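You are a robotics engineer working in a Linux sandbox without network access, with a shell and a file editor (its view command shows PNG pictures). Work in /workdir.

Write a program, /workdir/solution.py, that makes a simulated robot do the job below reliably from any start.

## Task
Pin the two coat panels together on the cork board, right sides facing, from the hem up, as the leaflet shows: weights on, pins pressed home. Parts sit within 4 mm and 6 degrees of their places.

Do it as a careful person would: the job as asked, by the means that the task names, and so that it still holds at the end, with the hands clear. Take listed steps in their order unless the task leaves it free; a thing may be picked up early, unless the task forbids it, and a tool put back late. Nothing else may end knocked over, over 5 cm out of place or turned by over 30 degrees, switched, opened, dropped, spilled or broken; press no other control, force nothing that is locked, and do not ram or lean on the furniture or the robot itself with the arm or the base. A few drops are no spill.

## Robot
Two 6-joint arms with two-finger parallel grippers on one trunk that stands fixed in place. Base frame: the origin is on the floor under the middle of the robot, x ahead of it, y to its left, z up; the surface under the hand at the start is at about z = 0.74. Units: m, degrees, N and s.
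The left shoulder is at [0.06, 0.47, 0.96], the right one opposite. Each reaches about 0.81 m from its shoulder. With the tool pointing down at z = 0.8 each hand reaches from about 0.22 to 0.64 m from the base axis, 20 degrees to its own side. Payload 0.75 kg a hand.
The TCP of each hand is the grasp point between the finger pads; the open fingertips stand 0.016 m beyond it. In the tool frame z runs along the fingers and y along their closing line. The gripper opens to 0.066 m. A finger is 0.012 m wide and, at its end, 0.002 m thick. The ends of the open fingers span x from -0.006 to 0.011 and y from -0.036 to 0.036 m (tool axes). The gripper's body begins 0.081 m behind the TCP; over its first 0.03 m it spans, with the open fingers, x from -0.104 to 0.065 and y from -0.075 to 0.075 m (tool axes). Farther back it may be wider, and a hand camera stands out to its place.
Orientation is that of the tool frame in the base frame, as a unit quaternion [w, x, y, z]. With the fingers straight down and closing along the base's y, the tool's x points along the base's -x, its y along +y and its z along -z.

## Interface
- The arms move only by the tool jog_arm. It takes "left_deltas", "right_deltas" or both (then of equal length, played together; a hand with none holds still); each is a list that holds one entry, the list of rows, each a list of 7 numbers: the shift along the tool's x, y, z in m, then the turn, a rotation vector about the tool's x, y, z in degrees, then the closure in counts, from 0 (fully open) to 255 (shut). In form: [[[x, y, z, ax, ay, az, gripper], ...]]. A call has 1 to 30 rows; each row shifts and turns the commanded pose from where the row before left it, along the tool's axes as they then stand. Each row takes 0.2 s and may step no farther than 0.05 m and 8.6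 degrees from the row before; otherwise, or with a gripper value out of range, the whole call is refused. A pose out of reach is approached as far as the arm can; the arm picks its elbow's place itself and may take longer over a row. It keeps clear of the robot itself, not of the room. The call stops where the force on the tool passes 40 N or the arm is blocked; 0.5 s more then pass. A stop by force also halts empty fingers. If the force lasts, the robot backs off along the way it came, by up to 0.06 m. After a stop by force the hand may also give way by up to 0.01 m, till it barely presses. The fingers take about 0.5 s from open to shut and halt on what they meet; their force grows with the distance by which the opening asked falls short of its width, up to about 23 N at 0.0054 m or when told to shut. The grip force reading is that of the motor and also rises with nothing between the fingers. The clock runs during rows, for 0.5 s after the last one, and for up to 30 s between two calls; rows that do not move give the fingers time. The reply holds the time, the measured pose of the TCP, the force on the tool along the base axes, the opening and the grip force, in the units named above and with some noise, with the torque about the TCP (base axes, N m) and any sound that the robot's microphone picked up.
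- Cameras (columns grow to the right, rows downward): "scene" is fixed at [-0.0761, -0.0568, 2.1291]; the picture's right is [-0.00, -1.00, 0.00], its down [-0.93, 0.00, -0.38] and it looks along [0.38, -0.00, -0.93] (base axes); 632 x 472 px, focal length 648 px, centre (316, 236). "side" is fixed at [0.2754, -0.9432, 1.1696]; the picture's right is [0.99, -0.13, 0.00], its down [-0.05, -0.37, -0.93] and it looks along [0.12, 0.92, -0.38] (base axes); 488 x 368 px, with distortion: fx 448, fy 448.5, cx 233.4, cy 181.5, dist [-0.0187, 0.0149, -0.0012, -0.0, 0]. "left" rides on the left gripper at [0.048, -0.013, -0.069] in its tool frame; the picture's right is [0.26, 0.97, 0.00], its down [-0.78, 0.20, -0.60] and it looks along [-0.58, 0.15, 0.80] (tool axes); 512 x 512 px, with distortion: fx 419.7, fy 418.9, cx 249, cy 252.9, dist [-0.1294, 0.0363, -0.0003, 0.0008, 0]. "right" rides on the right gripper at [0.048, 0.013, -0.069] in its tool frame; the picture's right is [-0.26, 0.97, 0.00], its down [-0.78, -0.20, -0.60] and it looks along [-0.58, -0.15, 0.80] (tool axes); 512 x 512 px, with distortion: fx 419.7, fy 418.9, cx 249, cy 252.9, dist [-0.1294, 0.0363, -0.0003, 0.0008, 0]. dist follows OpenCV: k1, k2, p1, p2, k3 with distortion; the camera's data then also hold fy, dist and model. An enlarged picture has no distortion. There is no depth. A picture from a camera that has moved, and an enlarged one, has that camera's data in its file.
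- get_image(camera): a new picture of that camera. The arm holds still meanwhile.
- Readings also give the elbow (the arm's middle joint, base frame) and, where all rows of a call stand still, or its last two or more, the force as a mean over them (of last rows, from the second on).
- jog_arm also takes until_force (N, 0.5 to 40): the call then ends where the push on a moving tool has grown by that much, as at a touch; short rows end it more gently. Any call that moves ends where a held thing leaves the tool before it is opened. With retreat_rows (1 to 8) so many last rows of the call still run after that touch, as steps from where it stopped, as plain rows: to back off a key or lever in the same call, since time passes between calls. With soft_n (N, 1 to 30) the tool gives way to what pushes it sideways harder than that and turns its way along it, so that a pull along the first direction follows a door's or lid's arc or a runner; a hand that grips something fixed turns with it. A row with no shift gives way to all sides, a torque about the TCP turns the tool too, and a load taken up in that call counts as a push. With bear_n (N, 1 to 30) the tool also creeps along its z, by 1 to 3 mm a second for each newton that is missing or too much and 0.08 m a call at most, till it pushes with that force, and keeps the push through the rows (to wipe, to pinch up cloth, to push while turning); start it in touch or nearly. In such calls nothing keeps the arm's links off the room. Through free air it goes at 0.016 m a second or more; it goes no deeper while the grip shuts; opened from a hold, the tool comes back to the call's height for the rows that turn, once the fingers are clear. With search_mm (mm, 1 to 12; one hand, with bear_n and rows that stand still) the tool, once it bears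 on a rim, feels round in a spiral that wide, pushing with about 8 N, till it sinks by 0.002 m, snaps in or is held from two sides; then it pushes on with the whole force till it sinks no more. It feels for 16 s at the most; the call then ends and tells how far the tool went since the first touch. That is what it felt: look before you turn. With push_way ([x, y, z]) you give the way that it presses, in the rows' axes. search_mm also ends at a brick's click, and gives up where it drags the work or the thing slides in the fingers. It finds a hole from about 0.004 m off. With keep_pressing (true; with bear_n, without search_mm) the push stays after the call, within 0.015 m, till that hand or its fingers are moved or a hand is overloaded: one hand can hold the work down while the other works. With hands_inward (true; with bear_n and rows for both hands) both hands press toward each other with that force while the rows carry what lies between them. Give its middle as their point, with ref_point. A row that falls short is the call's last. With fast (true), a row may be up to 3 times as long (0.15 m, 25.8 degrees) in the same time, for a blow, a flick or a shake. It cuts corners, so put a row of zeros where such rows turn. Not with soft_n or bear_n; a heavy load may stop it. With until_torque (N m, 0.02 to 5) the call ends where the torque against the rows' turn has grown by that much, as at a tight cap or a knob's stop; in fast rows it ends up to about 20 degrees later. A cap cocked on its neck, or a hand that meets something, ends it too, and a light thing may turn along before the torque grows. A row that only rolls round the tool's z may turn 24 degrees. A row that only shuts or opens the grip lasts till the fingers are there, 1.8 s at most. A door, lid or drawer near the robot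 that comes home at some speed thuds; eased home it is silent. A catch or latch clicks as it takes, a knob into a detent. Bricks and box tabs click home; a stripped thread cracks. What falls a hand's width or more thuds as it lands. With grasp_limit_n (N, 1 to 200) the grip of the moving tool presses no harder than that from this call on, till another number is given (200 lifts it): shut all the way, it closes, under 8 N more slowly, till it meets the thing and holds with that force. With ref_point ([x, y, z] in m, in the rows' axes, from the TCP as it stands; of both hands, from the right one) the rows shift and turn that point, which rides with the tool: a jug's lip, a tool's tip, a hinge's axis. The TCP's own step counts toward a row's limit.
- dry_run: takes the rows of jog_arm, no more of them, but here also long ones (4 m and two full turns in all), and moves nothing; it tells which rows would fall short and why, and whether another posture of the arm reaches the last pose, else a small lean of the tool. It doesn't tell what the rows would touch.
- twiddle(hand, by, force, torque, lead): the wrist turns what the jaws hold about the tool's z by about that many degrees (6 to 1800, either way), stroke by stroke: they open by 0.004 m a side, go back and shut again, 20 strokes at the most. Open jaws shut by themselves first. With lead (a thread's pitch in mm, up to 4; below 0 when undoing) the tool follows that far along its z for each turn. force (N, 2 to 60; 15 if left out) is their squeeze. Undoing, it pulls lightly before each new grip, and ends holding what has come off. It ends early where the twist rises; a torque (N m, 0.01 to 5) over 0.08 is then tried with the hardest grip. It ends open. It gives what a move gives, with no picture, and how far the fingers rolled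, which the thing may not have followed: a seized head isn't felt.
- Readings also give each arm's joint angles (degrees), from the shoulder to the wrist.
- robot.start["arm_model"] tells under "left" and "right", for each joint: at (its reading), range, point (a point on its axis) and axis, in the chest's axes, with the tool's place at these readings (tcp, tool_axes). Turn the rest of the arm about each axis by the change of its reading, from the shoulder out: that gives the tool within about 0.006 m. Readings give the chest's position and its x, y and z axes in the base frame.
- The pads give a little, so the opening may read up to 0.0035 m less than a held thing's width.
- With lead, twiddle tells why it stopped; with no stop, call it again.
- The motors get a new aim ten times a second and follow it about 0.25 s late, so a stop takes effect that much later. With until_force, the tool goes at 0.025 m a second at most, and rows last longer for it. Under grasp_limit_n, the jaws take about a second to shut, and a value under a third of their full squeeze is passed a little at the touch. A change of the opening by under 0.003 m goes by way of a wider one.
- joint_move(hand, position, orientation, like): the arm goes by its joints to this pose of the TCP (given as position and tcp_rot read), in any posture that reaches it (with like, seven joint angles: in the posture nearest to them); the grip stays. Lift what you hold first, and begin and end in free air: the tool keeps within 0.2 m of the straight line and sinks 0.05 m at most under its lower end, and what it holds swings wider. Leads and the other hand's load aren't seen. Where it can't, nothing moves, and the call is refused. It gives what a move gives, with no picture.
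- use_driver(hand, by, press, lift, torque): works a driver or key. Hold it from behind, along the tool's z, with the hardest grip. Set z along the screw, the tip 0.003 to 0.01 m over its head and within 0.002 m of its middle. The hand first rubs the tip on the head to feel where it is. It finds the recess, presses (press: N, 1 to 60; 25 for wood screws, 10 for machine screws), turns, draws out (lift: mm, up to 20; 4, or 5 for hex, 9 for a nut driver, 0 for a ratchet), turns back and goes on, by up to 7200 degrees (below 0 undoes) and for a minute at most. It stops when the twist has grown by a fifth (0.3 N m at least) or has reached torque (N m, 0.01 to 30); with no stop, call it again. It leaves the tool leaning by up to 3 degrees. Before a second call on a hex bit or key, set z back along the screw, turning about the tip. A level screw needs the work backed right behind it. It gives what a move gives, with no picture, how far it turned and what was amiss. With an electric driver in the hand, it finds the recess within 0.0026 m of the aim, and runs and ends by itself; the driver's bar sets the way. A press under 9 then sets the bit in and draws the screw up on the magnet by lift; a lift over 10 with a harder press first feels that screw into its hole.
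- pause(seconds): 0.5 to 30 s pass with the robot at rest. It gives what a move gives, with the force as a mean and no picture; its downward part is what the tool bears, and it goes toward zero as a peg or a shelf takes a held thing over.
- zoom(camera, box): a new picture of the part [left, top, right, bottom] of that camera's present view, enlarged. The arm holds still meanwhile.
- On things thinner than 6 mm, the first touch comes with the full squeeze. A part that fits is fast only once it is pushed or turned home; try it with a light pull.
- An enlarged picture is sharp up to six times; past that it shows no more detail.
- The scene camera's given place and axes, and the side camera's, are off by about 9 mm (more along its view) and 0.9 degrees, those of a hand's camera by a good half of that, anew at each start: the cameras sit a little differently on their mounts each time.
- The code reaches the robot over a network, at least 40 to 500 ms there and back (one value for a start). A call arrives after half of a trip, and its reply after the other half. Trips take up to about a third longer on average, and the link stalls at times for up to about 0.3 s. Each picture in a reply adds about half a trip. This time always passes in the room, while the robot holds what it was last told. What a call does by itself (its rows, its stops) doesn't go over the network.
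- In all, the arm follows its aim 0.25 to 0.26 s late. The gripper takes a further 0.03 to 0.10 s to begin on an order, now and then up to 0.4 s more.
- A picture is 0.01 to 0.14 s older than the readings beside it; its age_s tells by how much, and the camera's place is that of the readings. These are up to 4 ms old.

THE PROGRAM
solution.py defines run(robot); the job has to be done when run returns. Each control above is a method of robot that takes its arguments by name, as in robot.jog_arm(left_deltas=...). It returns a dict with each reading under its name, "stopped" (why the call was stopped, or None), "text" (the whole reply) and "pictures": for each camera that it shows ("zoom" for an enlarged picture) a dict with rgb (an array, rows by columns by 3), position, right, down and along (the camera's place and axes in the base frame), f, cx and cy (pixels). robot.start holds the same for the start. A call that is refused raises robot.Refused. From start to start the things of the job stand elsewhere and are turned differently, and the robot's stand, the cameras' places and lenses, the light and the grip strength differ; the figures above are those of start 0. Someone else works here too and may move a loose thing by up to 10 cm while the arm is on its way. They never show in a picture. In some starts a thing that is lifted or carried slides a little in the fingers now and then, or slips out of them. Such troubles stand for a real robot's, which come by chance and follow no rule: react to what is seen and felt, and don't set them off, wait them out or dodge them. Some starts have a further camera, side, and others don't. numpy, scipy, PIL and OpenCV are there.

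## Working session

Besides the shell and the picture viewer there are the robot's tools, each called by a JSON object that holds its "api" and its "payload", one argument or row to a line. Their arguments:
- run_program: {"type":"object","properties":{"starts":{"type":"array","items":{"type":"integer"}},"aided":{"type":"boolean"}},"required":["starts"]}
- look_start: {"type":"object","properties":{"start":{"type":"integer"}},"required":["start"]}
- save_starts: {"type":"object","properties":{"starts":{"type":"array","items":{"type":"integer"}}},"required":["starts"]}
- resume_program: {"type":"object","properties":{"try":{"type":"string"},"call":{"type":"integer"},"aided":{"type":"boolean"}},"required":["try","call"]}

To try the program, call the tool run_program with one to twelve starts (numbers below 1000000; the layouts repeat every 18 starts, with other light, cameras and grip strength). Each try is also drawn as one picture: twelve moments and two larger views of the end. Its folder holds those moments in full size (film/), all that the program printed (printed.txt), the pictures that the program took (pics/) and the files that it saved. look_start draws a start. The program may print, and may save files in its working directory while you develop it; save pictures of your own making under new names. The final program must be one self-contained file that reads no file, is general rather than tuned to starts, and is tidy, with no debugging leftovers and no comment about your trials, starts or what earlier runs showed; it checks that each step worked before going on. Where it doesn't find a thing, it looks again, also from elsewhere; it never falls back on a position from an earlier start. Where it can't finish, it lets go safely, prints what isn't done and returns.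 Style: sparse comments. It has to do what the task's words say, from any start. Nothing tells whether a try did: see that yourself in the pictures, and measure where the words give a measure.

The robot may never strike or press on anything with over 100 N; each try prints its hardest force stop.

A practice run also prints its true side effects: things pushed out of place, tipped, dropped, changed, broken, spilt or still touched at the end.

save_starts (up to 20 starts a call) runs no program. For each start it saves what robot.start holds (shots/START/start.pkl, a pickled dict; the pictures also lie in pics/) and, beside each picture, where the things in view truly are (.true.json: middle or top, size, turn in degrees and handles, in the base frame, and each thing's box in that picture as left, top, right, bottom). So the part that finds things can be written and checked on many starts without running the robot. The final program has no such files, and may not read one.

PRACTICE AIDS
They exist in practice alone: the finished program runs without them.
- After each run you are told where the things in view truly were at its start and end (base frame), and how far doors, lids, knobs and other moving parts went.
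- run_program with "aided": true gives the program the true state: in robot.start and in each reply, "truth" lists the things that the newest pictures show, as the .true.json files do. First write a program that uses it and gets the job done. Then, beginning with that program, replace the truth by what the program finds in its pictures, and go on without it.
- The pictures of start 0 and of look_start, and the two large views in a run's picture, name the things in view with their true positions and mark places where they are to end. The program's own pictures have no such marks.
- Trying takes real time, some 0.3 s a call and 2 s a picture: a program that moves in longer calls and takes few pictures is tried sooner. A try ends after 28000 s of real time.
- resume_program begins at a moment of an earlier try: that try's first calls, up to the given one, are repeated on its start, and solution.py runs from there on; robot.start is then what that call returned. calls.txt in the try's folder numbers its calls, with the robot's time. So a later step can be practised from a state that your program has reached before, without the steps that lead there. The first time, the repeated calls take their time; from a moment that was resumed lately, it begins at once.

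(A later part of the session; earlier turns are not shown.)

{"api": "run_program", "payload": {
  "starts": [77,80,87,100,84,73,76,90,92,96,97,83],
  "aided": true
}}

```text
start 77: the program ran to its end; ended at 611 s after 273 calls; force stops 0; side effects: none; picture: runs/059_start77/film.png
truly, at the start (base frame, m): trial side panel middle [0.543, 0.226, 0.764], turned -90.0 degrees; trial front panel middle [0.543, -0.179, 0.764], turned 90.0 degrees; brass cloth weight middle [0.451, 0.337, 0.765], turned 60.0 degrees; brass cloth weight middle [0.623, 0.464, 0.761], turned -56.0 degrees; push pin middle [0.463, -0.241, 0.754], turned 39.0 degrees; push pin middle [0.412, -0.386, 0.754], turned 172.0 degrees; push pin middle [0.493, -0.277, 0.754], turned -108.0 degrees; push pin middle [0.486, -0.386, 0.754], turned -23.0 degrees; push pin middle [0.53, -0.303, 0.768], turned -90.0 degrees; push pin middle [0.591, -0.405, 0.754], turned -34.0 degrees; push pin middle [0.634, -0.288, 0.769], turned 117.0 degrees; push pin middle [0.659, -0.407, 0.754], turned -26.0 degrees; push pin middle [0.667, -0.249, 0.754], turned -166.0 degrees; pinning board middle [0.54, 0.01, 0.761], turned -90.0 degrees; seam kit board middle [0.54, 0.01, 0.752], turned -90.0 degrees
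truly, at the end (base frame, m): trial side panel middle [0.542, 0.01, 0.766], turned -90.0 degrees; trial front panel middle [0.542, -0.019, 0.768], turned -90.0 degrees; brass cloth weight middle [0.451, 0.337, 0.765], turned 60.0 degrees; brass cloth weight middle [0.623, 0.465, 0.761], turned -57.0 degrees; push pin middle [0.463, -0.241, 0.754], turned 39.0 degrees; push pin middle [0.412, -0.386, 0.754], turned 172.0 degrees; push pin middle [0.493, -0.277, 0.754], turned -108.0 degrees; push pin middle [0.486, -0.386, 0.754], turned -23.0 degrees; push pin middle [0.53, -0.303, 0.768], turned -90.0 degrees; push pin middle [0.591, -0.405, 0.754], turned -34.0 degrees; push pin middle [0.634, -0.287, 0.768], turned 117.0 degrees; push pin middle [0.659, -0.407, 0.754], turned -26.0 degrees; push pin middle [0.667, -0.249, 0.754], turned -166.0 degrees

start 80: the program ran to its end; ended at 342 s after 173 calls; force stops 0; side effects: none; picture: runs/059_start80/film.png
truly, at the start (base frame, m): trial side panel middle [0.493, 0.226, 0.764], turned -90.0 degrees; trial front panel middle [0.493, -0.179, 0.764], turned 90.0 degrees; brass cloth weight middle [0.401, 0.347, 0.765], turned 125.0 degrees; brass cloth weight middle [0.513, 0.385, 0.765], turned 86.0 degrees; push pin middle [0.333, -0.3, 0.754], turned -126.0 degrees; push pin middle [0.404, -0.428, 0.754], turned 109.0 degrees; push pin middle [0.405, -0.271, 0.754], turned -98.0 degrees; push pin middle [0.451, -0.449, 0.745], turned 141.0 degrees; push pin middle [0.446, -0.266, 0.754], turned -120.0 degrees; push pin middle [0.509, -0.42, 0.754], turned -126.0 degrees; push pin middle [0.509, -0.26, 0.755], turned -169.0 degrees; push pin middle [0.545, -0.41, 0.754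], turned 146.0 degrees; push pin middle [0.634, -0.278, 0.754], turned -39.0 degrees; pinning board middle [0.49, 0.01, 0.761], turned -90.0 degrees; seam kit board middle [0.49, 0.01, 0.752], turned -90.0 degrees
truly, at the end (base frame, m): trial side panel middle [0.492, 0.01, 0.766], turned -90.0 degrees; trial front panel middle [0.492, -0.018, 0.768], turned -90.0 degrees; brass cloth weight middle [0.401, 0.347, 0.765], turned 125.0 degrees; brass cloth weight middle [0.513, 0.385, 0.765], turned 86.0 degrees; push pin middle [0.333, -0.3, 0.754], turned -126.0 degrees; push pin middle [0.404, -0.428, 0.754], turned 109.0 degrees; push pin middle [0.451, -0.449, 0.745], turned 141.0 degrees; push pin middle [0.446, -0.266, 0.754], turned -120.0 degrees; push pin middle [0.509, -0.42, 0.754], turned -126.0 degrees; push pin middle [0.509, -0.26, 0.755], turned -169.0 degrees; push pin middle [0.545, -0.41, 0.754], turned 146.0 degrees; push pin middle [0.634, -0.278, 0.754], turned -39.0 degrees

start 87: the program ran to its end; ended at 860 s after 370 calls; force stops 0; side effects: none; picture: runs/059_start87/film.png
truly, at the start (base frame, m): trial side panel middle [0.443, 0.126, 0.764], turned -90.0 degrees; trial front panel middle [0.443, -0.279, 0.764], turned 90.0 degrees; brass cloth weight middle [0.358, 0.28, 0.765], turned 141.0 degrees; brass cloth weight middle [0.54, 0.251, 0.765], turned 17.0 degrees; push pin middle [0.316, -0.347, 0.755], turned 59.0 degrees; push pin middle [0.355, -0.448, 0.768], turned -90.0 degrees; push pin middle [0.38, -0.403, 0.768], turned -90.0 degrees; push pin middle [0.422, -0.479, 0.755], turned 92.0 degrees; push pin middle [0.415, -0.355, 0.755], turned -40.0 degrees; push pin middle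 [0.455, -0.448, 0.768], turned -90.0 degrees; push pin middle [0.573, -0.405, 0.755], turned 66.0 degrees; push pin middle [0.565, -0.445, 0.755], turned -126.0 degrees; push pin middle [0.679, -0.36, 0.746], turned -1.0 degrees; pinning board middle [0.44, -0.09, 0.761], turned -90.0 degrees; seam kit board middle [0.44, -0.09, 0.752], turned -90.0 degrees
truly, at the end (base frame, m): trial side panel middle [0.441, -0.13, 0.766], turned -89.0 degrees; trial front panel middle [0.441, -0.159, 0.768], turned -89.0 degrees; brass cloth weight middle [0.358, 0.28, 0.765], turned 141.0 degrees; brass cloth weight middle [0.54, 0.251, 0.765], turned 17.0 degrees; push pin middle [0.316, -0.346, 0.755], turned 59.0 degrees; push pin middle [0.355, -0.448, 0.768], turned -90.0 degrees; push pin middle [0.38, -0.403, 0.768], turned -90.0 degrees; push pin middle [0.422, -0.478, 0.755], turned 92.0 degrees; push pin middle [0.414, -0.355, 0.755], turned -40.0 degrees; push pin middle [0.455, -0.448, 0.768], turned -90.0 degrees; push pin middle [0.573, -0.404, 0.755], turned 66.0 degrees; push pin middle [0.565, -0.444, 0.755], turned -126.0 degrees; push pin middle [0.679, -0.36, 0.746], turned -1.0 degrees
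Setback: there is no way to turn the wide panel over.
Setback: there is no way to turn the wide panel over.
Setback: there is no way to turn the wide panel over.
Setback: there is no way to turn the wide panel over.
Setback: the right hand missed the narrow panel.
Setback: the right hand missed the narrow panel.

start 100: the program ran to its end; ended at 1107 s after 457 calls; force stops 0; side effects: none; picture: runs/059_start100/film.png
truly, at the start (base frame, m): trial side panel middle [0.493, 0.176, 0.764], turned -90.0 degrees; trial front panel middle [0.493, -0.229, 0.764], turned 90.0 degrees; brass cloth weight middle [0.451, 0.377, 0.765], turned 78.0 degrees; brass cloth weight middle [0.575, 0.283, 0.765], turned -176.0 degrees; push pin middle [0.373, -0.312, 0.754], turned -102.0 degrees; push pin middle [0.316, -0.383, 0.754], turned -131.0 degrees; push pin middle [0.434, -0.332, 0.763], turned -180.0 degrees; push pin middle [0.405, -0.472, 0.754], turned 60.0 degrees; push pin middle [0.48, -0.353, 0.768], turned -90.0 degrees; push pin middle [0.492, -0.494, 0.754], turned -1.0 degrees; push pin middle [0.53, -0.353, 0.768], turned -90.0 degrees; push pin middle [0.521, -0.471, 0.755], turned -69.0 degrees; push pin middle [0.602, -0.324, 0.754], turned -108.0 degrees; pinning board middle [0.49, -0.04, 0.761], turned -90.0 degrees; seam kit board middle [0.49, -0.04, 0.752], turned -90.0 degrees
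truly, at the end (base frame, m): trial side panel middle [0.49, -0.038, 0.766], turned -91.0 degrees; trial front panel middle [0.49, -0.229, 0.764], turned 90.0 degrees; brass cloth weight middle [0.451, 0.378, 0.765], turned 78.0 degrees; brass cloth weight middle [0.574, 0.283, 0.765], turned -176.0 degrees; push pin middle [0.37, -0.311, 0.755], turned -102.0 degrees; push pin middle [0.312, -0.381, 0.755], turned -131.0 degrees; push pin middle [0.357, -0.173, 0.755], turned 134.0 degrees; push pin middle [0.4, -0.471, 0.755], turned 59.0 degrees; push pin middle [0.476, -0.352, 0.768], turned -90.0 degrees; push pin middle [0.492, -0.494, 0.754], turned -1.0 degrees; push pin middle [0.526, -0.352, 0.768], turned -90.0 degrees; push pin middle [0.517, -0.471, 0.755], turned -69.0 degrees; push pin middle [0.599, -0.324, 0.755], turned -108.0 degrees
Setback: the wide panel did not lie flat.
Setback: the right hand missed the wide panel.
Setback: the wide panel did not lie flat.
Setback: the right hand missed the wide panel.
Setback: the wide panel did not lie flat.
Setback: the wide panel did not lie flat.
Setback: the right hand missed the wide panel.
Setback: there is no way to lay the wide panel down.
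Setback: the wide panel did not lie flat.

start 84: the program ran to its end; ended at 491 s after 233 calls; force stops 0; side effects: none; picture: runs/059_start84/film.png
truly, at the start (base frame, m): trial side panel middle [0.443, 0.176, 0.764], turned -90.0 degrees; trial front panel middle [0.443, -0.229, 0.764], turned 90.0 degrees; brass cloth weight middle [0.369, 0.411, 0.762], turned -138.0 degrees; brass cloth weight middle [0.479, 0.418, 0.76], turned 115.0 degrees; push pin middle [0.301, -0.339, 0.754], turned 5.0 degrees; push pin middle [0.366, -0.44, 0.755], turned 6.0 degrees; push pin middle [0.389, -0.324, 0.754], turned -89.0 degrees; push pin middle [0.426, -0.38, 0.769], turned -116.0 degrees; push pin middle [0.45, -0.286, 0.754], turned 96.0 degrees; push pin middle [0.455, -0.398, 0.768], turned -90.0 degrees; push pin middle [0.569, -0.286, 0.754], turned -123.0 degrees; push pin middle [0.55, -0.452, 0.754], turned 63.0 degrees; push pin middle [0.61, -0.319, 0.755], turned 25.0 degrees; pinning board middle [0.44, -0.04, 0.761], turned -90.0 degrees; seam kit board middle [0.44, -0.04, 0.752], turned -90.0 degrees
truly, at the end (base frame, m): trial side panel middle [0.442, -0.04, 0.766], turned -90.0 degrees; trial front panel middle [0.442, -0.069, 0.768], turned -90.0 degrees; brass cloth weight middle [0.369, 0.412, 0.761], turned -138.0 degrees; brass cloth weight middle [0.479, 0.418, 0.76], turned 115.0 degrees; push pin middle [0.301, -0.339, 0.754], turned 5.0 degrees; push pin middle [0.366, -0.44, 0.755], turned 6.0 degrees; push pin middle [0.389, -0.324, 0.754], turned -89.0 degrees; push pin middle [0.425, -0.379, 0.768], turned -117.0 degrees; push pin middle [0.45, -0.286, 0.754], turned 96.0 degrees; push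 pin middle [0.455, -0.398, 0.768], turned -90.0 degrees; push pin middle [0.569, -0.286, 0.754], turned -123.0 degrees; push pin middle [0.55, -0.452, 0.754], turned 63.0 degrees; push pin middle [0.61, -0.32, 0.755], turned 25.0 degrees

start 73: the program ran to its end; ended at 376 s after 214 calls; force stops 0; side effects: none; picture: runs/059_start73/film.png
truly, at the start (base frame, m): trial side panel middle [0.543, 0.276, 0.764], turned -90.0 degrees; trial front panel middle [0.543, -0.129, 0.764], turned 90.0 degrees; brass cloth weight middle [0.504, 0.384, 0.765], turned 87.0 degrees; brass cloth weight middle [0.642, 0.473, 0.765], turned -106.0 degrees; push pin middle [0.407, -0.273, 0.768], turned 72.0 degrees; push pin middle [0.464, -0.363, 0.754], turned -92.0 degrees; push pin middle [0.48, -0.253, 0.768], turned -90.0 degrees; push pin middle [0.478, -0.334, 0.754], turned -19.0 degrees; push pin middle [0.53, -0.253, 0.768], turned -90.0 degrees; push pin middle [0.574, -0.368, 0.754], turned 61.0 degrees; push pin middle [0.576, -0.282, 0.769], turned 73.0 degrees; push pin middle [0.655, -0.368, 0.754], turned 104.0 degrees; push pin middle [0.667, -0.263, 0.754], turned -91.0 degrees; pinning board middle [0.54, 0.06, 0.761], turned -90.0 degrees; seam kit board middle [0.54, 0.06, 0.752], turned -90.0 degrees
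truly, at the end (base frame, m): trial side panel middle [0.539, 0.061, 0.766], turned -90.0 degrees; trial front panel middle [0.54, 0.033, 0.768], turned -91.0 degrees; brass cloth weight middle [0.504, 0.384, 0.765], turned 87.0 degrees; brass cloth weight middle [0.642, 0.473, 0.765], turned -106.0 degrees; push pin middle [0.391, -0.273, 0.755], turned 90.0 degrees; push pin middle [0.464, -0.363, 0.754], turned -92.0 degrees; push pin middle [0.48, -0.253, 0.768], turned -90.0 degrees; push pin middle [0.477, -0.334, 0.754], turned -19.0 degrees; push pin middle [0.53, -0.253, 0.768], turned -90.0 degrees; push pin middle [0.574, -0.368, 0.754], turned 61.0 degrees; push pin middle [0.575, -0.283, 0.768], turned 73.0 degrees; push pin middle [0.655, -0.368, 0.754], turned 104.0 degrees; push pin middle [0.667, -0.264, 0.754], turned -91.0 degrees

start 76: the program ran to its end; ended at 1017 s after 590 calls; force stops 0; side effects: none; picture: runs/059_start76/film.png
truly, at the start (base frame, m): trial side panel middle [0.443, 0.176, 0.764], turned -90.0 degrees; trial front panel middle [0.443, -0.229, 0.764], turned 90.0 degrees; brass cloth weight middle [0.326, 0.38, 0.765], turned -171.0 degrees; brass cloth weight middle [0.514, 0.362, 0.765], turned -71.0 degrees; push pin middle [0.3, -0.337, 0.755], turned 174.0 degrees; push pin middle [0.349, -0.489, 0.745], turned 56.0 degrees; push pin middle [0.367, -0.319, 0.755], turned -115.0 degrees; push pin middle [0.423, -0.446, 0.755], turned 52.0 degrees; push pin middle [0.406, -0.3, 0.755], turned 154.0 degrees; push pin middle [0.471, -0.441, 0.755], turned -33.0 degrees; push pin middle [0.513, -0.306, 0.755], turned -25.0 degrees; push pin middle [0.508, -0.456, 0.755], turned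 -172.0 degrees; push pin middle [0.557, -0.367, 0.754], turned 2.0 degrees; seam kit board middle [0.44, -0.04, 0.752], turned -90.0 degrees; pinning board middle [0.44, -0.04, 0.761], turned -90.0 degrees
truly, at the end (base frame, m): trial side panel middle [0.441, -0.04, 0.766], turned -90.0 degrees; trial front panel middle [0.443, -0.229, 0.764], turned 90.0 degrees; brass cloth weight middle [0.326, 0.38, 0.765], turned -171.0 degrees; brass cloth weight middle [0.514, 0.362, 0.765], turned -71.0 degrees; push pin middle [0.3, -0.337, 0.755], turned 174.0 degrees; push pin middle [0.349, -0.489, 0.745], turned 56.0 degrees; push pin middle [0.367, -0.319, 0.755], turned -115.0 degrees; push pin middle [0.423, -0.446, 0.755], turned 52.0 degrees; push pin middle [0.406, -0.3, 0.755], turned 154.0 degrees; push pin middle [0.471, -0.441, 0.755], turned -33.0 degrees; push pin middle [0.513, -0.306, 0.755], turned -25.0 degrees; push pin middle [0.508, -0.456, 0.755], turned -172.0 degrees; push pin middle [0.557, -0.367, 0.754], turned 2.0 degrees
Setback: the wide panel did not lie flat.
Setback: the wide panel did not lie flat.
Setback: the wide panel did not lie flat.
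Setback: the wide panel did not lie flat.
Setback: the wide panel did not lie flat.
Setback: the wide panel did not lie flat.
Setback: the wide panel did not lie flat.
Setback: the wide panel did not lie flat.
Setback: the wide panel did not lie flat.

start 90: the program ran to its end; ended at 570 s after 324 calls; force stops 0; side effects: none; picture: runs/059_start90/film.png
truly, at the start (base frame, m): trial side panel middle [0.443, 0.176, 0.764], turned -90.0 degrees; trial front panel middle [0.443, -0.229, 0.764], turned 90.0 degrees; brass cloth weight middle [0.392, 0.411, 0.762], turned 128.0 degrees; brass cloth weight middle [0.496, 0.348, 0.765], turned -176.0 degrees; push pin middle [0.33, -0.353, 0.768], turned -90.0 degrees; push pin middle [0.297, -0.408, 0.754], turned -176.0 degrees; push pin middle [0.36, -0.314, 0.754], turned 72.0 degrees; push pin middle [0.381, -0.463, 0.754], turned 99.0 degrees; push pin middle [0.415, -0.324, 0.754], turned 121.0 degrees; push pin middle [0.498, -0.461, 0.754], turned -70.0 degrees; push pin middle [0.501, -0.312, 0.754], turned 114.0 degrees; push pin middle [0.537, -0.436, 0.754], turned 64.0 degrees; push pin middle [0.584, -0.38, 0.754], turned 54.0 degrees; pinning board middle [0.44, -0.04, 0.761], turned -90.0 degrees; seam kit board middle [0.44, -0.04, 0.752], turned -90.0 degrees
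truly, at the end (base frame, m): trial side panel middle [0.442, -0.041, 0.766], turned -90.0 degrees; trial front panel middle [0.442, -0.07, 0.768], turned -90.0 degrees; brass cloth weight middle [0.392, 0.411, 0.762], turned 128.0 degrees; brass cloth weight middle [0.496, 0.348, 0.765], turned -176.0 degrees; push pin middle [0.33, -0.353, 0.768], turned -90.0 degrees; push pin middle [0.297, -0.408, 0.754], turned -176.0 degrees; push pin middle [0.36, -0.314, 0.754], turned 72.0 degrees; push pin middle [0.381, -0.463, 0.754], turned 99.0 degrees; push pin middle [0.415, -0.324, 0.754], turned 121.0 degrees; push pin middle [0.497, -0.461, 0.754], turned -70.0 degrees; push pin middle [0.501, -0.312, 0.754], turned 114.0 degrees; push pin middle [0.537, -0.436, 0.754], turned 64.0 degrees; push pin middle [0.584, -0.38, 0.754], turned 54.0 degrees
Setback: the wide panel did not lie flat.
Setback: the narrow panel did not lie flat.

start 92: the program ran to its end; ended at 1769 s after 784 calls; force stops 0; side effects: none; picture: runs/059_start92/film.png
truly, at the start (base frame, m): trial side panel middle [0.443, 0.226, 0.764], turned -90.0 degrees; trial front panel middle [0.443, -0.179, 0.764], turned 90.0 degrees; brass cloth weight middle [0.277, 0.347, 0.765], turned -121.0 degrees; brass cloth weight middle [0.488, 0.335, 0.765], turned 14.0 degrees; push pin middle [0.265, -0.297, 0.754], turned -143.0 degrees; push pin middle [0.277, -0.396, 0.754], turned -15.0 degrees; push pin middle [0.345, -0.26, 0.754], turned 96.0 degrees; push pin middle [0.434, -0.402, 0.754], turned 159.0 degrees; push pin middle [0.426, -0.276, 0.754], turned -99.0 degrees; push pin middle [0.489, -0.388, 0.755], turned -18.0 degrees; push pin middle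 [0.481, -0.252, 0.754], turned 114.0 degrees; push pin middle [0.517, -0.381, 0.754], turned -147.0 degrees; push pin middle [0.564, -0.312, 0.754], turned -144.0 degrees; seam kit board middle [0.44, 0.01, 0.752], turned -90.0 degrees; pinning board middle [0.44, 0.01, 0.761], turned -90.0 degrees
truly, at the end (base frame, m): trial side panel middle [0.439, 0.003, 0.766], turned -90.0 degrees; trial front panel middle [0.44, -0.025, 0.768], turned -90.0 degrees; brass cloth weight middle [0.277, 0.347, 0.765], turned -121.0 degrees; brass cloth weight middle [0.488, 0.335, 0.765], turned 14.0 degrees; push pin middle [0.265, -0.297, 0.754], turned -143.0 degrees; push pin middle [0.276, -0.396, 0.754], turned -15.0 degrees; push pin middle [0.345, -0.26, 0.754], turned 96.0 degrees; push pin middle [0.433, -0.402, 0.754], turned 159.0 degrees; push pin middle [0.426, -0.276, 0.754], turned -99.0 degrees; push pin middle [0.489, -0.388, 0.755], turned -18.0 degrees; push pin middle [0.481, -0.252, 0.754], turned 114.0 degrees; push pin middle [0.516, -0.381, 0.754], turned -147.0 degrees; push pin middle [0.564, -0.312, 0.754], turned -144.0 degrees
Setback: the right hand missed the wide panel.
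Setback: the wide panel did not lie flat.
Setback: the right hand missed the wide panel.
Setback: the wide panel did not lie flat.
Setback: the right hand missed the wide panel.
Setback: the right hand missed the wide panel.
Setback: the right hand missed the wide panel.
Setback: the right hand missed the wide panel.
Setback: the narrow panel is not where it was.
Setback: the narrow panel is not where it was.

start 96: the program ran to its end; ended at 580 s after 280 calls; force stops 0; side effects: none; picture: runs/059_start96/film.png
truly, at the start (base frame, m): trial side panel middle [0.493, 0.176, 0.764], turned -90.0 degrees; trial front panel middle [0.493, -0.229, 0.764], turned 90.0 degrees; brass cloth weight middle [0.426, 0.389, 0.765], turned 63.0 degrees; brass cloth weight middle [0.594, 0.317, 0.765], turned 24.0 degrees; push pin middle [0.352, -0.372, 0.755], turned -5.0 degrees; push pin middle [0.386, -0.463, 0.754], turned 32.0 degrees; push pin middle [0.43, -0.353, 0.768], turned -90.0 degrees; push pin middle [0.453, -0.432, 0.754], turned 0.0 degrees; push pin middle [0.48, -0.353, 0.768], turned -90.0 degrees; push pin middle [0.505, -0.398, 0.768], turned -90.0 degrees; push pin middle [0.53, -0.353, 0.768], turned -90.0 degrees; push pin middle [0.606, -0.458, 0.754], turned -107.0 degrees; push pin middle [0.61, -0.315, 0.754], turned -44.0 degrees; pinning board middle [0.49, -0.04, 0.761], turned -90.0 degrees; seam kit board middle [0.49, -0.04, 0.752], turned -90.0 degrees
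truly, at the end (base frame, m): trial side panel middle [0.493, -0.041, 0.766], turned -90.0 degrees; trial front panel middle [0.493, -0.068, 0.768], turned -90.0 degrees; brass cloth weight middle [0.426, 0.389, 0.765], turned 63.0 degrees; brass cloth weight middle [0.594, 0.317, 0.765], turned 23.0 degrees; push pin middle [0.352, -0.372, 0.755], turned -5.0 degrees; push pin middle [0.386, -0.463, 0.754], turned 32.0 degrees; push pin middle [0.43, -0.353, 0.768], turned -90.0 degrees; push pin middle [0.453, -0.432, 0.754], turned 0.0 degrees; push pin middle [0.48, -0.353, 0.768], turned -90.0 degrees; push pin middle [0.505, -0.398, 0.768], turned -90.0 degrees; push pin middle [0.53, -0.353, 0.768], turned -90.0 degrees; push pin middle [0.606, -0.458, 0.754], turned -107.0 degrees; push pin middle [0.61, -0.315, 0.754], turned -44.0 degrees
Setback: the right hand missed the narrow panel.
Setback: the right hand missed the narrow panel.
Setback: the narrow panel did not lie flat.

start 97: the program ran to its end; ended at 804 s after 392 calls; force stops 0; side effects: none; picture: runs/059_start97/film.png
truly, at the start (base frame, m): trial side panel middle [0.443, 0.276, 0.764], turned -90.0 degrees; trial front panel middle [0.443, -0.129, 0.764], turned 90.0 degrees; brass cloth weight middle [0.394, 0.472, 0.765], turned 33.0 degrees; brass cloth weight middle [0.559, 0.413, 0.765], turned -83.0 degrees; push pin middle [0.304, -0.202, 0.754], turned -95.0 degrees; push pin middle [0.269, -0.284, 0.754], turned -48.0 degrees; push pin middle [0.364, -0.215, 0.754], turned -128.0 degrees; push pin middle [0.392, -0.341, 0.754], turned 105.0 degrees; push pin middle [0.43, -0.252, 0.768], turned -90.0 degrees; push pin middle [0.457, -0.376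, 0.754], turned 95.0 degrees; push pin middle [0.48, -0.252, 0.768], turned -90.0 degrees; push pin middle [0.516, -0.341, 0.754], turned 76.0 degrees; push pin middle [0.567, -0.26, 0.754], turned 90.0 degrees; pinning board middle [0.44, 0.06, 0.761], turned -90.0 degrees; seam kit board middle [0.44, 0.06, 0.752], turned -90.0 degrees
truly, at the end (base frame, m): trial side panel middle [0.444, 0.061, 0.766], turned -90.0 degrees; trial front panel middle [0.443, 0.032, 0.768], turned -90.0 degrees; brass cloth weight middle [0.394, 0.472, 0.765], turned 33.0 degrees; brass cloth weight middle [0.559, 0.413, 0.765], turned -83.0 degrees; push pin middle [0.304, -0.202, 0.754], turned -95.0 degrees; push pin middle [0.269, -0.284, 0.754], turned -48.0 degrees; push pin middle [0.364, -0.215, 0.754], turned -128.0 degrees; push pin middle [0.392, -0.341, 0.754], turned 105.0 degrees; push pin middle [0.43, -0.253, 0.768], turned -90.0 degrees; push pin middle [0.457, -0.376, 0.754], turned 95.0 degrees; push pin middle [0.48, -0.253, 0.768], turned -90.0 degrees; push pin middle [0.516, -0.341, 0.754], turned 76.0 degrees; push pin middle [0.567, -0.261, 0.754], turned 90.0 degrees
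Setback: the narrow panel is not where it was.
Setback: the left hand missed the narrow panel.
Setback: the left hand missed the narrow panel.
Setback: the left hand missed the narrow panel.

start 83: the program ran to its end; ended at 498 s after 269 calls; force stops 0; side effects: none; picture: runs/059_start83/film.png
truly, at the start (base frame, m): trial side panel middle [0.543, 0.276, 0.764], turned -90.0 degrees; trial front panel middle [0.543, -0.129, 0.764], turned 90.0 degrees; brass cloth weight middle [0.43, 0.411, 0.765], turned -96.0 degrees; brass cloth weight middle [0.595, 0.515, 0.761], turned 50.0 degrees; push pin middle [0.368, -0.217, 0.754], turned -88.0 degrees; push pin middle [0.476, -0.348, 0.754], turned 131.0 degrees; push pin middle [0.456, -0.199, 0.754], turned -137.0 degrees; push pin middle [0.505, -0.298, 0.768], turned -90.0 degrees; push pin middle [0.496, -0.203, 0.754], turned -72.0 degrees; push pin middle [0.527, -0.325, 0.754], turned 63.0 degrees; push pin middle [0.592, -0.221, 0.754], turned 121.0 degrees; push pin middle [0.596, -0.361, 0.754], turned -176.0 degrees; push pin middle [0.675, -0.231, 0.754], turned -91.0 degrees; pinning board middle [0.54, 0.06, 0.761], turned -90.0 degrees; seam kit board middle [0.54, 0.06, 0.752], turned -90.0 degrees
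truly, at the end (base frame, m): trial side panel middle [0.54, 0.049, 0.766], turned -90.0 degrees; trial front panel middle [0.541, 0.02, 0.768], turned -90.0 degrees; brass cloth weight middle [0.43, 0.411, 0.765], turned -96.0 degrees; brass cloth weight middle [0.595, 0.516, 0.761], turned 50.0 degrees; push pin middle [0.368, -0.217, 0.754], turned -88.0 degrees; push pin middle [0.476, -0.348, 0.754], turned 131.0 degrees; push pin middle [0.456, -0.199, 0.754], turned -137.0 degrees; push pin middle [0.505, -0.298, 0.768], turned -90.0 degrees; push pin middle [0.495, -0.203, 0.754], turned -72.0 degrees; push pin middle [0.527, -0.325, 0.754], turned 63.0 degrees; push pin middle [0.592, -0.221, 0.754], turned 121.0 degrees; push pin middle [0.596, -0.361, 0.754], turned -176.0 degrees; push pin middle [0.675, -0.231, 0.754], turned -91.0 degrees
Setback: the narrow panel is not where it was.
Setback: the left hand missed the narrow panel.
```

```bash
cd /workdir; for d in runs/059_*; do echo "== $d"; grep -B1 -A1 "\] flat " $d/log.txt | grep -v "^--" | tr -s ' ' | sed -E 's/^\[([0-9]+) [0-9\/]+\]/\1/; s/\[ /[/g; s/ \]/]/g; s/fix (.)[a-z]* \[[^]]*\]/\1/; s/doubt [0-9.]* surprise//; s/^[0-9]* (flat|TRUTH)//' | cut -c1-80 | paste - - - | head -5; done
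```

```text
== runs/059_start100
136 r 33 31 62  [0.6 -0. 0.3] [0.1 -0.2 -0.]	 0.729 [0.1 -0.7 1.6] [-0.3 -0.7 -0.1] [0.37 1.03 1.69 2.38 3.08]	 side [0 1 14] 0/0 front [0 -189 12] 180/180 board [-2. 0.] 0 s[250 103 121]/0
176 r 32 31 59  [0.8 0.3 0.4] [0.1 -0.3 -0.]	 0.729 [0.1 -0.8 1.7] [-0.2 -0.7 -0.1] [0.35 1.04 1.74 2.45 3.18]	 side [0 1 14] 0/0 front [0 -189 12] 180/180 board [-2. 0.] 0 s[250 103 121]/0
200 r 32 31 61  [0.7 0.1 0.3] [0.1 -0.2 -0.]	 0.756 [0. -0.7 1.7] [-0.3 -0.6 -0.1] [0.56 1.17 1.76 2.4 3.04]	 side [0 1 14] 0/0 front [0 -189 12] 180/180 board [-2. 0.] 0 s[250 103 121]/0
240 r 32 31 58  [0.7 0.2 0.4] [0.1 -0.2 0.]	 0.727 [0.1 -0.8 1.7] [-0.3 -0.7 -0.] [0.42 1.12 1.8 2.53 3.26]	 side [0 1 14] 0/0 front [0 -189 12] 180/180 board [-2. 0.] 0 s[250 103 121]/0
270 r 32 31 61  [0.6 0.1 0.4] [0.1 -0.3 -0.]	 0.728 [0.3 -0.8 1.9] [-0.3 -0.6 -0.1] [0.81 1.38 1.95 2.55 3.16]	 side [1 1 14] 0/0 front [0 -189 12] 180/180 board [-2. 0.] 0 s[250 103 121]/0
== runs/059_start73
84 l 45 19 62  [0.1 0.2 0.3] [-0. 0. -0.1]	 0.956 [-0.2 -0.2 1.7] [2.3 0.2 0.1] [0.19 0.33 0.51 0.43 0.27]	 side [3 1 14] 0/0 front [3 -189 12] 180/180 board [0. -0.] 0 s[251 -31 121]/0
148 l 46 11 43  [-0.3 -1.5 0.1] [-0.6 0.2 -0.1]	 0.924 [-0. -0.2 -0.3] [-0. 0.2 -0.] [0.13 -0.07 -0.27 -0.47 -0.67]	 side [0 1 14] 0/0 front [0 -28 16] 0/0 board [-3. 1.] 0 s[251 -31 121]/0
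172 l 39 17 38  [-0.6 -1.9 -0.1] [-0.7 0.3 -0.2]	 0.757 [-0.5 -0.9 -1.1] [-5.6 -0.1 0.] [9.4 7.32 5.16 3.6 2.27]	 side [0 5 14] 0/0 front [-3 -29 21] 0/6 board [-3. 1.] 0 s[251 -31 121]/0
207 l 47 10 40  [-0.7 -1.9 -0.1] [-0.7 0.3 -0.1]	 0.769 [-0.1 -0.3 -0.8] [-0.7 0.5 0.1] [0.85 0.26 -0.33 -0.85 -1.35]	 side [-1 1 14] 0/0 front [0 -27 16] -1/0 board [-3. 1.] 0 s[251 -31 121]/0
== runs/059_start76
92 l 47 19 65  [0.2 0.3 -0.1] [-0. 0. -0.1]	 0.981 [-0. 0.2 2.2] [0.6 -0.6 0.1] [0.4 1.09 1.79 2.42 3.03]	 side [2 1 14] 0/0 front [3 -189 12] 180/180 board [0. 0.] 0 s[222 54 121]/0
137 l 48 21 68  [0.2 0.6 -1.6] [0.2 -0. -0.1]	 0.894 [-0.1 0. 2.1] [0.1 -0.6 0.1] [0.66 1.3 1.94 2.58 3.21]	 side [2 1 14] 0/0 front [3 -189 12] 180/180 board [0. 0.] 0 s[222 54 121]/0
214 l 49 20 66  [0.6 1.4 -0.8] [0.2 0. -0.1]	 0.963 [-0.1 0.3 2.1] [0.4 -0.6 0.1] [0.51 1.17 1.84 2.46 3.08]	 side [2 0 14] 0/0 front [3 -189 12] 180/180 board [-1. 0.] 0 s[222 54 121]/0
274 l 48 19 63  [0.7 1.6 -1.1] [0.2 -0. -0.1]	 0.975 [-0. 0.3 2.2] [0.5 -0.6 0.1] [0.5 1.21 1.92 2.58 3.23]	 side [2 0 14] 0/0 front [3 -189 12] 180/180 board [-1. -1.] 0 s[222 54 121]/0
330 l 47 21 58  [0.4 1.7 -0.8] [0.3 0. -0.1]	 0.95 [-0.2 0.2 1.7] [0.1 -0.5 0.2] [0.49 1.03 1.57 2.1 2.62]	 side [2 0 14] 0/0 front [3 -189 12] 180/180 board [-1. -1.] 0 s[222 54 121]/0
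== runs/059_start77
90 r 15 22 35  [3.1 -1.1 0.8] [-0.4 -1.1 0.2]	 0.893 [0.1 -0.6 -2.1] [-1.2 1. -0.2] [1.11 -0.11 -1.35 -2.45 -3.52]	 side [2 2 14] 0/0 front [3 -189 12] 180/180 board [-1. 0.] 0 s[250 43 121]/0
169 r 15 37 43  [2.9 -1.4 0.8] [-0.4 -1. 0.4]	 0.909 [0.2 -0.6 -1.6] [-0.2 0.8 -0.4] [0.22 -0.6 -1.43 -2.23 -3.03]	 side [1 1 14] 0/0 front [1 -28 16] 0/0 board [-1. 0.] 0 s[250 43 121]/0
192 r 14 39 42  [2.3 -2.4 0.9] [-0.9 -0.9 0.3]	 0.914 [0. -0.5 -2.4] [-0.8 0.7 -0.3] [-0.25 -1.06 -1.89 -2.64 -3.35]	 side [2 2 14] 1/0 front [2 -27 16] 1/0 board [-2. -1.] 0 s[250 43 121]/0
265 r 15 41 39  [2.3 -2.6 1.] [-1. -0.8 0.3]	 0.847 [0.1 -0.7 -2.4] [-0.7 0.7 -0.3] [-0.24 -1.1 -1.96 -2.75 -3.5]	 side [2 0 14] 0/0 front [2 -29 16] 0/0 board [-2. -1.] 0 s[250 43 121]/0
== runs/059_start80
83 r 17 19 34  [2.3 -0.8 0.9] [-0.3 -0.7 0.3]	 0.836 [0. -0.7 -1.2] [-0.2 0.8 -0.2] [0.71 -0.14 -0.99 -1.82 -2.64]	 side [2 1 14] 0/0 front [3 -189 12] 180/180 board [-1. 0.] 0 s[246 72 121]/0
141 r 16 44 55  [1.1 -0. 0.5] [-0.2 -0.3 0.3]	 0.811 [0.3 -0.4 -0.2] [-0. 0.4 -0.1] [0.86 0.39 -0.08 -0.55 -1.02]	 side [2 1 14] 0/0 front [3 -28 16] 0/0 board [-1. 0.] 0 s[246 72 121]/0
163 r 14 42 54  [1. -0.7 1.1] [-0.5 -0.4 0.3]	 0.856 [0.1 -0.4 -0.8] [-0.8 0.2 -0.2] [0.38 0.02 -0.35 -0.64 -0.9]	 side [2 0 14] 0/0 front [2 -28 16] 0/0 board [-1. 0.] 0 s[246 72 121]/0
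166 r 15 41 54  [1.2 -0.3 0.3] [-0.2 -0.4 0.3]	 0.905 [0.1 -0.3 -0.5] [-0.6 0.3 -0.2] [0.65 0.28 -0.1 -0.41 -0.69]	 side [2 0 14] 0/0 front [2 -28 16] 0/0 board [-1. 0.] 0 s[246 72 121]/0
== runs/059_start83
121 l 37 4 36  [0.2 -0.1 0.] [-0. -0.1 -0.1]	 0.983 [-0.3 -0. 1.] [0.4 -0.2 0.1] [0.07 0.38 0.71 0.98 1.24]	 side [1 -11 14] 0/0 front [3 -189 12] 180/180 board [-2. -12.] 0 s[253 -23 121]
224 l 37 5 31  [-1.7 -1.5 -0.6] [-0.7 0.4 -0.1]	 0.893 [-0. 0.1 0.] [-0.6 0.2 -0.1] [1.01 0.69 0.35 0.08 -0.17]	 side [1 -11 14] 0/0 front [1 -40 16] 0/0 board [-2. -12.] 0 s[253 -23 121]/0
248 l 36 5 30  [-1.7 -1.9 -0.3] [-0.6 0.4 -0.]	 0.861 [0. 0.1 -0.3] [-1.2 0.3 -0.1] [1.53 1. 0.45 0.03 -0.34]	 side [1 -11 14] 0/0 front [1 -40 16] 0/0 board [-2. -12.] 0 s[253 -23 121]/0
262 l 37 6 33  [-1.4 -2. -0.4] [-0.7 0.3 0.]	 0.85 [0. 0.1 -0.1] [-1.2 0.3 -0.1] [1.66 1.14 0.6 0.19 -0.17]	 side [0 -11 14] 0/0 front [1 -40 16] 0/0 board [-2. -12.] 0 s[253 -23 121]/0
== runs/059_start84
94 r 34 28 61  [0.6 0.1 0.2] [0.1 -0. 0.1]	 0.986 [-0. -0.3 1.1] [0.7 -0.2 -0.1] [-0.06 0.3 0.67 0.97 1.24]	 side [3 0 14] 0/0 front [3 -189 12] 180/180 board [0. 0.] 0
184 r 33 39 70  [0.8 -0.2 0.1] [-0. -0.1 0.2]	 0.966 [0.1 -0.2 0.1] [-0.4 -0.2 -0.1] [0.06 0.19 0.31 0.47 0.65]	 side [3 0 14] 0/0 front [3 -29 16] 0/0 board [0. 0.] 0
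209 r 35 35 69  [0.9 0. -0.1] [-0. -0.1 0.2]	 0.723 [-0. -0.2 -0.2] [-0.2 0. -0.1] [-0.03 -0.07 -0.12 -0.15 -0.17]	 side [3 1 14] 0/0 front [3 -28 16] 0/0 board [0. 0.] 0
228 r 33 37 70  [1.2 -0.1 -0.] [0. -0.2 0.1]	 0.959 [0.1 -0.2 0.1] [-0. -0.1 -0.1] [0.02 0.09 0.15 0.23 0.3]	 side [2 0 14] 0/0 front [2 -29 16] 0/0 board [0. 0.] 0
== runs/059_start87
93 r 34 26 59  [-0. -0.1 0.3] [-0. -0.1 0.1]	 0.688 [0.5 -0.4 1.6] [0.6 -0.3 -0.] [0.4 0.82 1.24 1.6 1.93]	 side [3 0 14] 0/0 front [3 -189 12] 180/180 board [0. 0.] 0 s[250 -16 121]/0
266 r 44 6 42  [0.5 -0. -0.] [-0. -0.1 -0.]	 0.513 [-0.4 -0.9 -1.4] [0.7 0.1 0.] [-1.86 -1.85 -1.83 -1.9 -1.99]	 side [1 10 14] 1/0 front [0 27 16] 1/0 board [-2. 9.] 1 s[250 34 121]/0
271 r 49 3 47  [-0. 0.1 0.3] [-0. -0. -0.]	 0.539 [-0.5 -0.8 -2.1] [-0.2 -0.1 0.] [-2.15 -2.08 -2. -1.91 -1.82]	 side [1 10 14] 1/0 front [0 27 16] 1/0 board [-2. 9.] 1 s[250 34 121]/0
342 r 43 7 41  [0.6 -0.2 0.2] [-0.1 -0.2 0.]	 0.811 [0.2 -0.3 1.5] [1.5 0.5 0.2] [1.25 0.97 0.72 0.31 -0.17]	 side [1 12 14] 1/0 front [1 -18 16] 1/0 board [-2. 9.] 1 s[250 34 121]/0
361 r 41 6 41  [0.6 0.1 0.2] [-0. -0.2 -0.]	 0.776 [-0. -0.2 0.6] [0.1 0.2 0.1] [0.96 0.78 0.59 0.41 0.21]	 side [1 10 14] 1/0 front [1 -19 16] 1/0 board [-2. 9.] 1 s[250 34 121]/0
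== runs/059_start90
92 r 38 28 64  [0.2 0.4 0.] [0. -0.1 -0.]	 0.993 [0. -0.3 1.3] [0.2 -0.7 -0.1] [-0.37 0.36 1.1 1.8 2.5]	 side [3 1 14] 0/0 front [3 -189 12] 180/180 board [0. 0.] 0 s[248 104 121]/0
173 r 38 29 64  [1.3 -0.6 -0.1] [-0.3 -0.5 0.1]	 0.979 [0.2 -0.4 0.6] [0. -0.4 -0.2] [-0.33 0.09 0.51 0.93 1.35]	 side [2 0 14] 0/0 front [3 -189 12] 180/180 board [0. -1.] 0 s[248 104 121]/0
224 r 37 38 71  [1.4 -0.6 0.1] [-0.2 -0.5 0.1]	 0.941 [0.2 -0.3 -0.1] [-0.5 -0.1 -0.3] [0.06 0.13 0.19 0.3 0.43]	 side [3 0 14] 0/0 front [3 -29 16] 0/0 board [0. -1.] 0 s[248 104 121]/0
249 r 37 37 55  [2.2 -1.4 -0.1] [-0.5 -0.7 0.2]	 0.901 [0.8 -0.6 -0.9] [-8.2 -0.2 -0.3] [5.76 4.72 3.54 3.26 3.32]	 side [2 0 14] 0/0 front [3 -31 20] -1/8 board [0. -1.] 0 s[248 104 121]/0
263 r 40 38 63  [2.3 -1.6 0.3] [-0.4 -0.7 0.2]	 0.784 [0.6 -0.5 0.7] [-1.4 -0.8 -0.3] [0.1 0.73 1.33 2.09 2.91]	 side [2 0 14] 0/0 front [4 -29 16] 0/0 board [0. -1.] 0 s[248 104 121]/0
== runs/059_start92
91 l 50 10 58  [-0.1 -0. 0.1] [0. 0.1 -0.]	 1.0 [0.1 0.2 1.7] [0.6 -0.4 0.] [0.25 0.8 1.36 1.85 2.32]	 side [3 0 14] 0/0 front [3 -189 12] 180/180 board [0. 0.] 0 s[204 89 121]/0
136 l 49 11 58  [-0.1 0.3 0.1] [0. 0. -0.1]	 1.0 [0.1 0.2 1.6] [0.5 -0.4 0.] [0.29 0.76 1.24 1.67 2.08]	 side [3 0 14] 0/0 front [3 -189 12] 180/180 board [0. 0.] 0 s[204 89 121]/0
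177 l 50 10 59  [-0.7 0.5 0.] [0.1 0.2 -0.]	 0.963 [0.1 0.2 1.7] [0.1 -0.5 -0.] [0.52 1.07 1.63 2.19 2.74]	 side [2 1 14] 0/0 front [3 -189 12] 180/180 board [-1. -1.] 0 s[204 89 121]/0
208 l 50 11 59  [-0.2 0.5 0.2] [0.2 0.1 -0.1]	 0.994 [0.1 0.3 1.7] [0.4 -0.4 0.] [0.34 0.86 1.38 1.85 2.3]	 side [3 0 14] 0/0 front [3 -189 12] 180/180 board [-1. -1.] 0 s[204 89 121]/0
247 l 50 12 49  [-0.3 0.4 0.1] [0.1 0.1 -0.1]	 0.951 [0.1 0.2 1.6] [0.1 -0.5 -0.] [0.52 1.04 1.55 2.06 2.57]	 side [2 0 14] 0/0 front [3 -189 12] 180/180 board [-1. -2.] 0 s[204 89 121]/0
== runs/059_start96
82 r 34 6 37  [-0.5 -0.1 0.1] [0. 0.1 0.1]	 0.985 [-0.4 -0.3 0.4] [0.3 0.1 -0.] [0.4 0.34 0.29 0.2 0.1]	 side [-47 1 14] 0/0 front [-47 -189 12] 180/180 board [-50. 0.] 0 s[201 -6 121]
141 r 34 6 40  [-0.9 1.1 0.] [0.2 0.1 0.1]	 0.896 [-0. 0.1 -0.] [-0.9 -0.1 -0.] [0.61 0.55 0.47 0.49 0.55]	 side [-47 0 14] 0/0 front [-46 -29 16] 0/0 board [-50. -1.] 0 s[201 -6 121]/0
181 r 36 6 42  [-0.8 0.9 -0.] [0.2 0.1 0.1]	 0.738 [-0.2 -0.1 0.6] [-1.4 0.6 0.] [3.13 2.32 1.49 0.81 0.19]	 side [-47 0 14] 0/0 front [-47 -29 16] 0/0 board [-50. -1.] 0 s[201 -6 121]/0
184 r 35 6 39  [-1. 0.8 -0.2] [0.3 0.1 0.1]	 0.733 [-0.2 -0.1 0.6] [-1.2 0.5 -0.] [2.67 2. 1.32 0.76 0.25]	 side [-47 0 14] 0/0 front [-47 -29 16] 0/0 board [-50. -1.] 0 s[201 -6 121]/0
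206 r 35 6 40  [-0.9 1.1 0.1] [0.2 0.2 0.1]	 0.725 [-0.2 0.1 0.5] [-1.3 0.5 0.1] [2.75 2.03 1.29 0.69 0.15]	 side [-47 0 14] 0/0 front [-47 -29 16] 0/0 board [-50. -1.] 0 s[201 -6 121]/0
== runs/059_start97
90 l 52 19 70  [0.1 0.3 -0.] [0. 0.1 -0.]	 0.786 [-0.1 -0.3 3.1] [4. 0.5 0.1] [0.56 0.7 0.92 0.7 0.33]	 side [3 1 14] 0/0 front [3 -189 12] 180/180 board [0. -0.] 0 s[246 110 121]/0
146 l 50 19 69  [-0.2 0.2 -0.1] [0.1 0.1 -0.1]	 0.812 [0.1 -0.1 0.6] [0.7 0.4 0.] [0.76 0.48 0.21 -0.15 -0.53]	 side [3 1 14] 0/0 front [3 -29 16] 0/0 board [0. -0.] 0 s[246 110 121]/0
224 l 43 21 64  [-0.3 0.7 0.2] [0.2 0.1 -0.]	 0.749 [-0.5 -1.3 4.4] [3.1 0.3 0.1] [8.53 7.91 7.18 7.14 7.35]	 side [4 -15 20] 1/4 front [4 -35 23] 0/4 board [0. -1.] 0 s[246 110 121]/0
387 l 51 20 70  [0.2 0. -0.1] [-0. -0. -0.1]	 0.822 [-0.1 -0. 0.1] [-0.2 -0.1 0.] [0.16 0.21 0.25 0.32 0.39]	 side [4 1 14] 0/0 front [3 -28 16] 0/0 board [0. -0.] 0 s[246 110 121]/0
```

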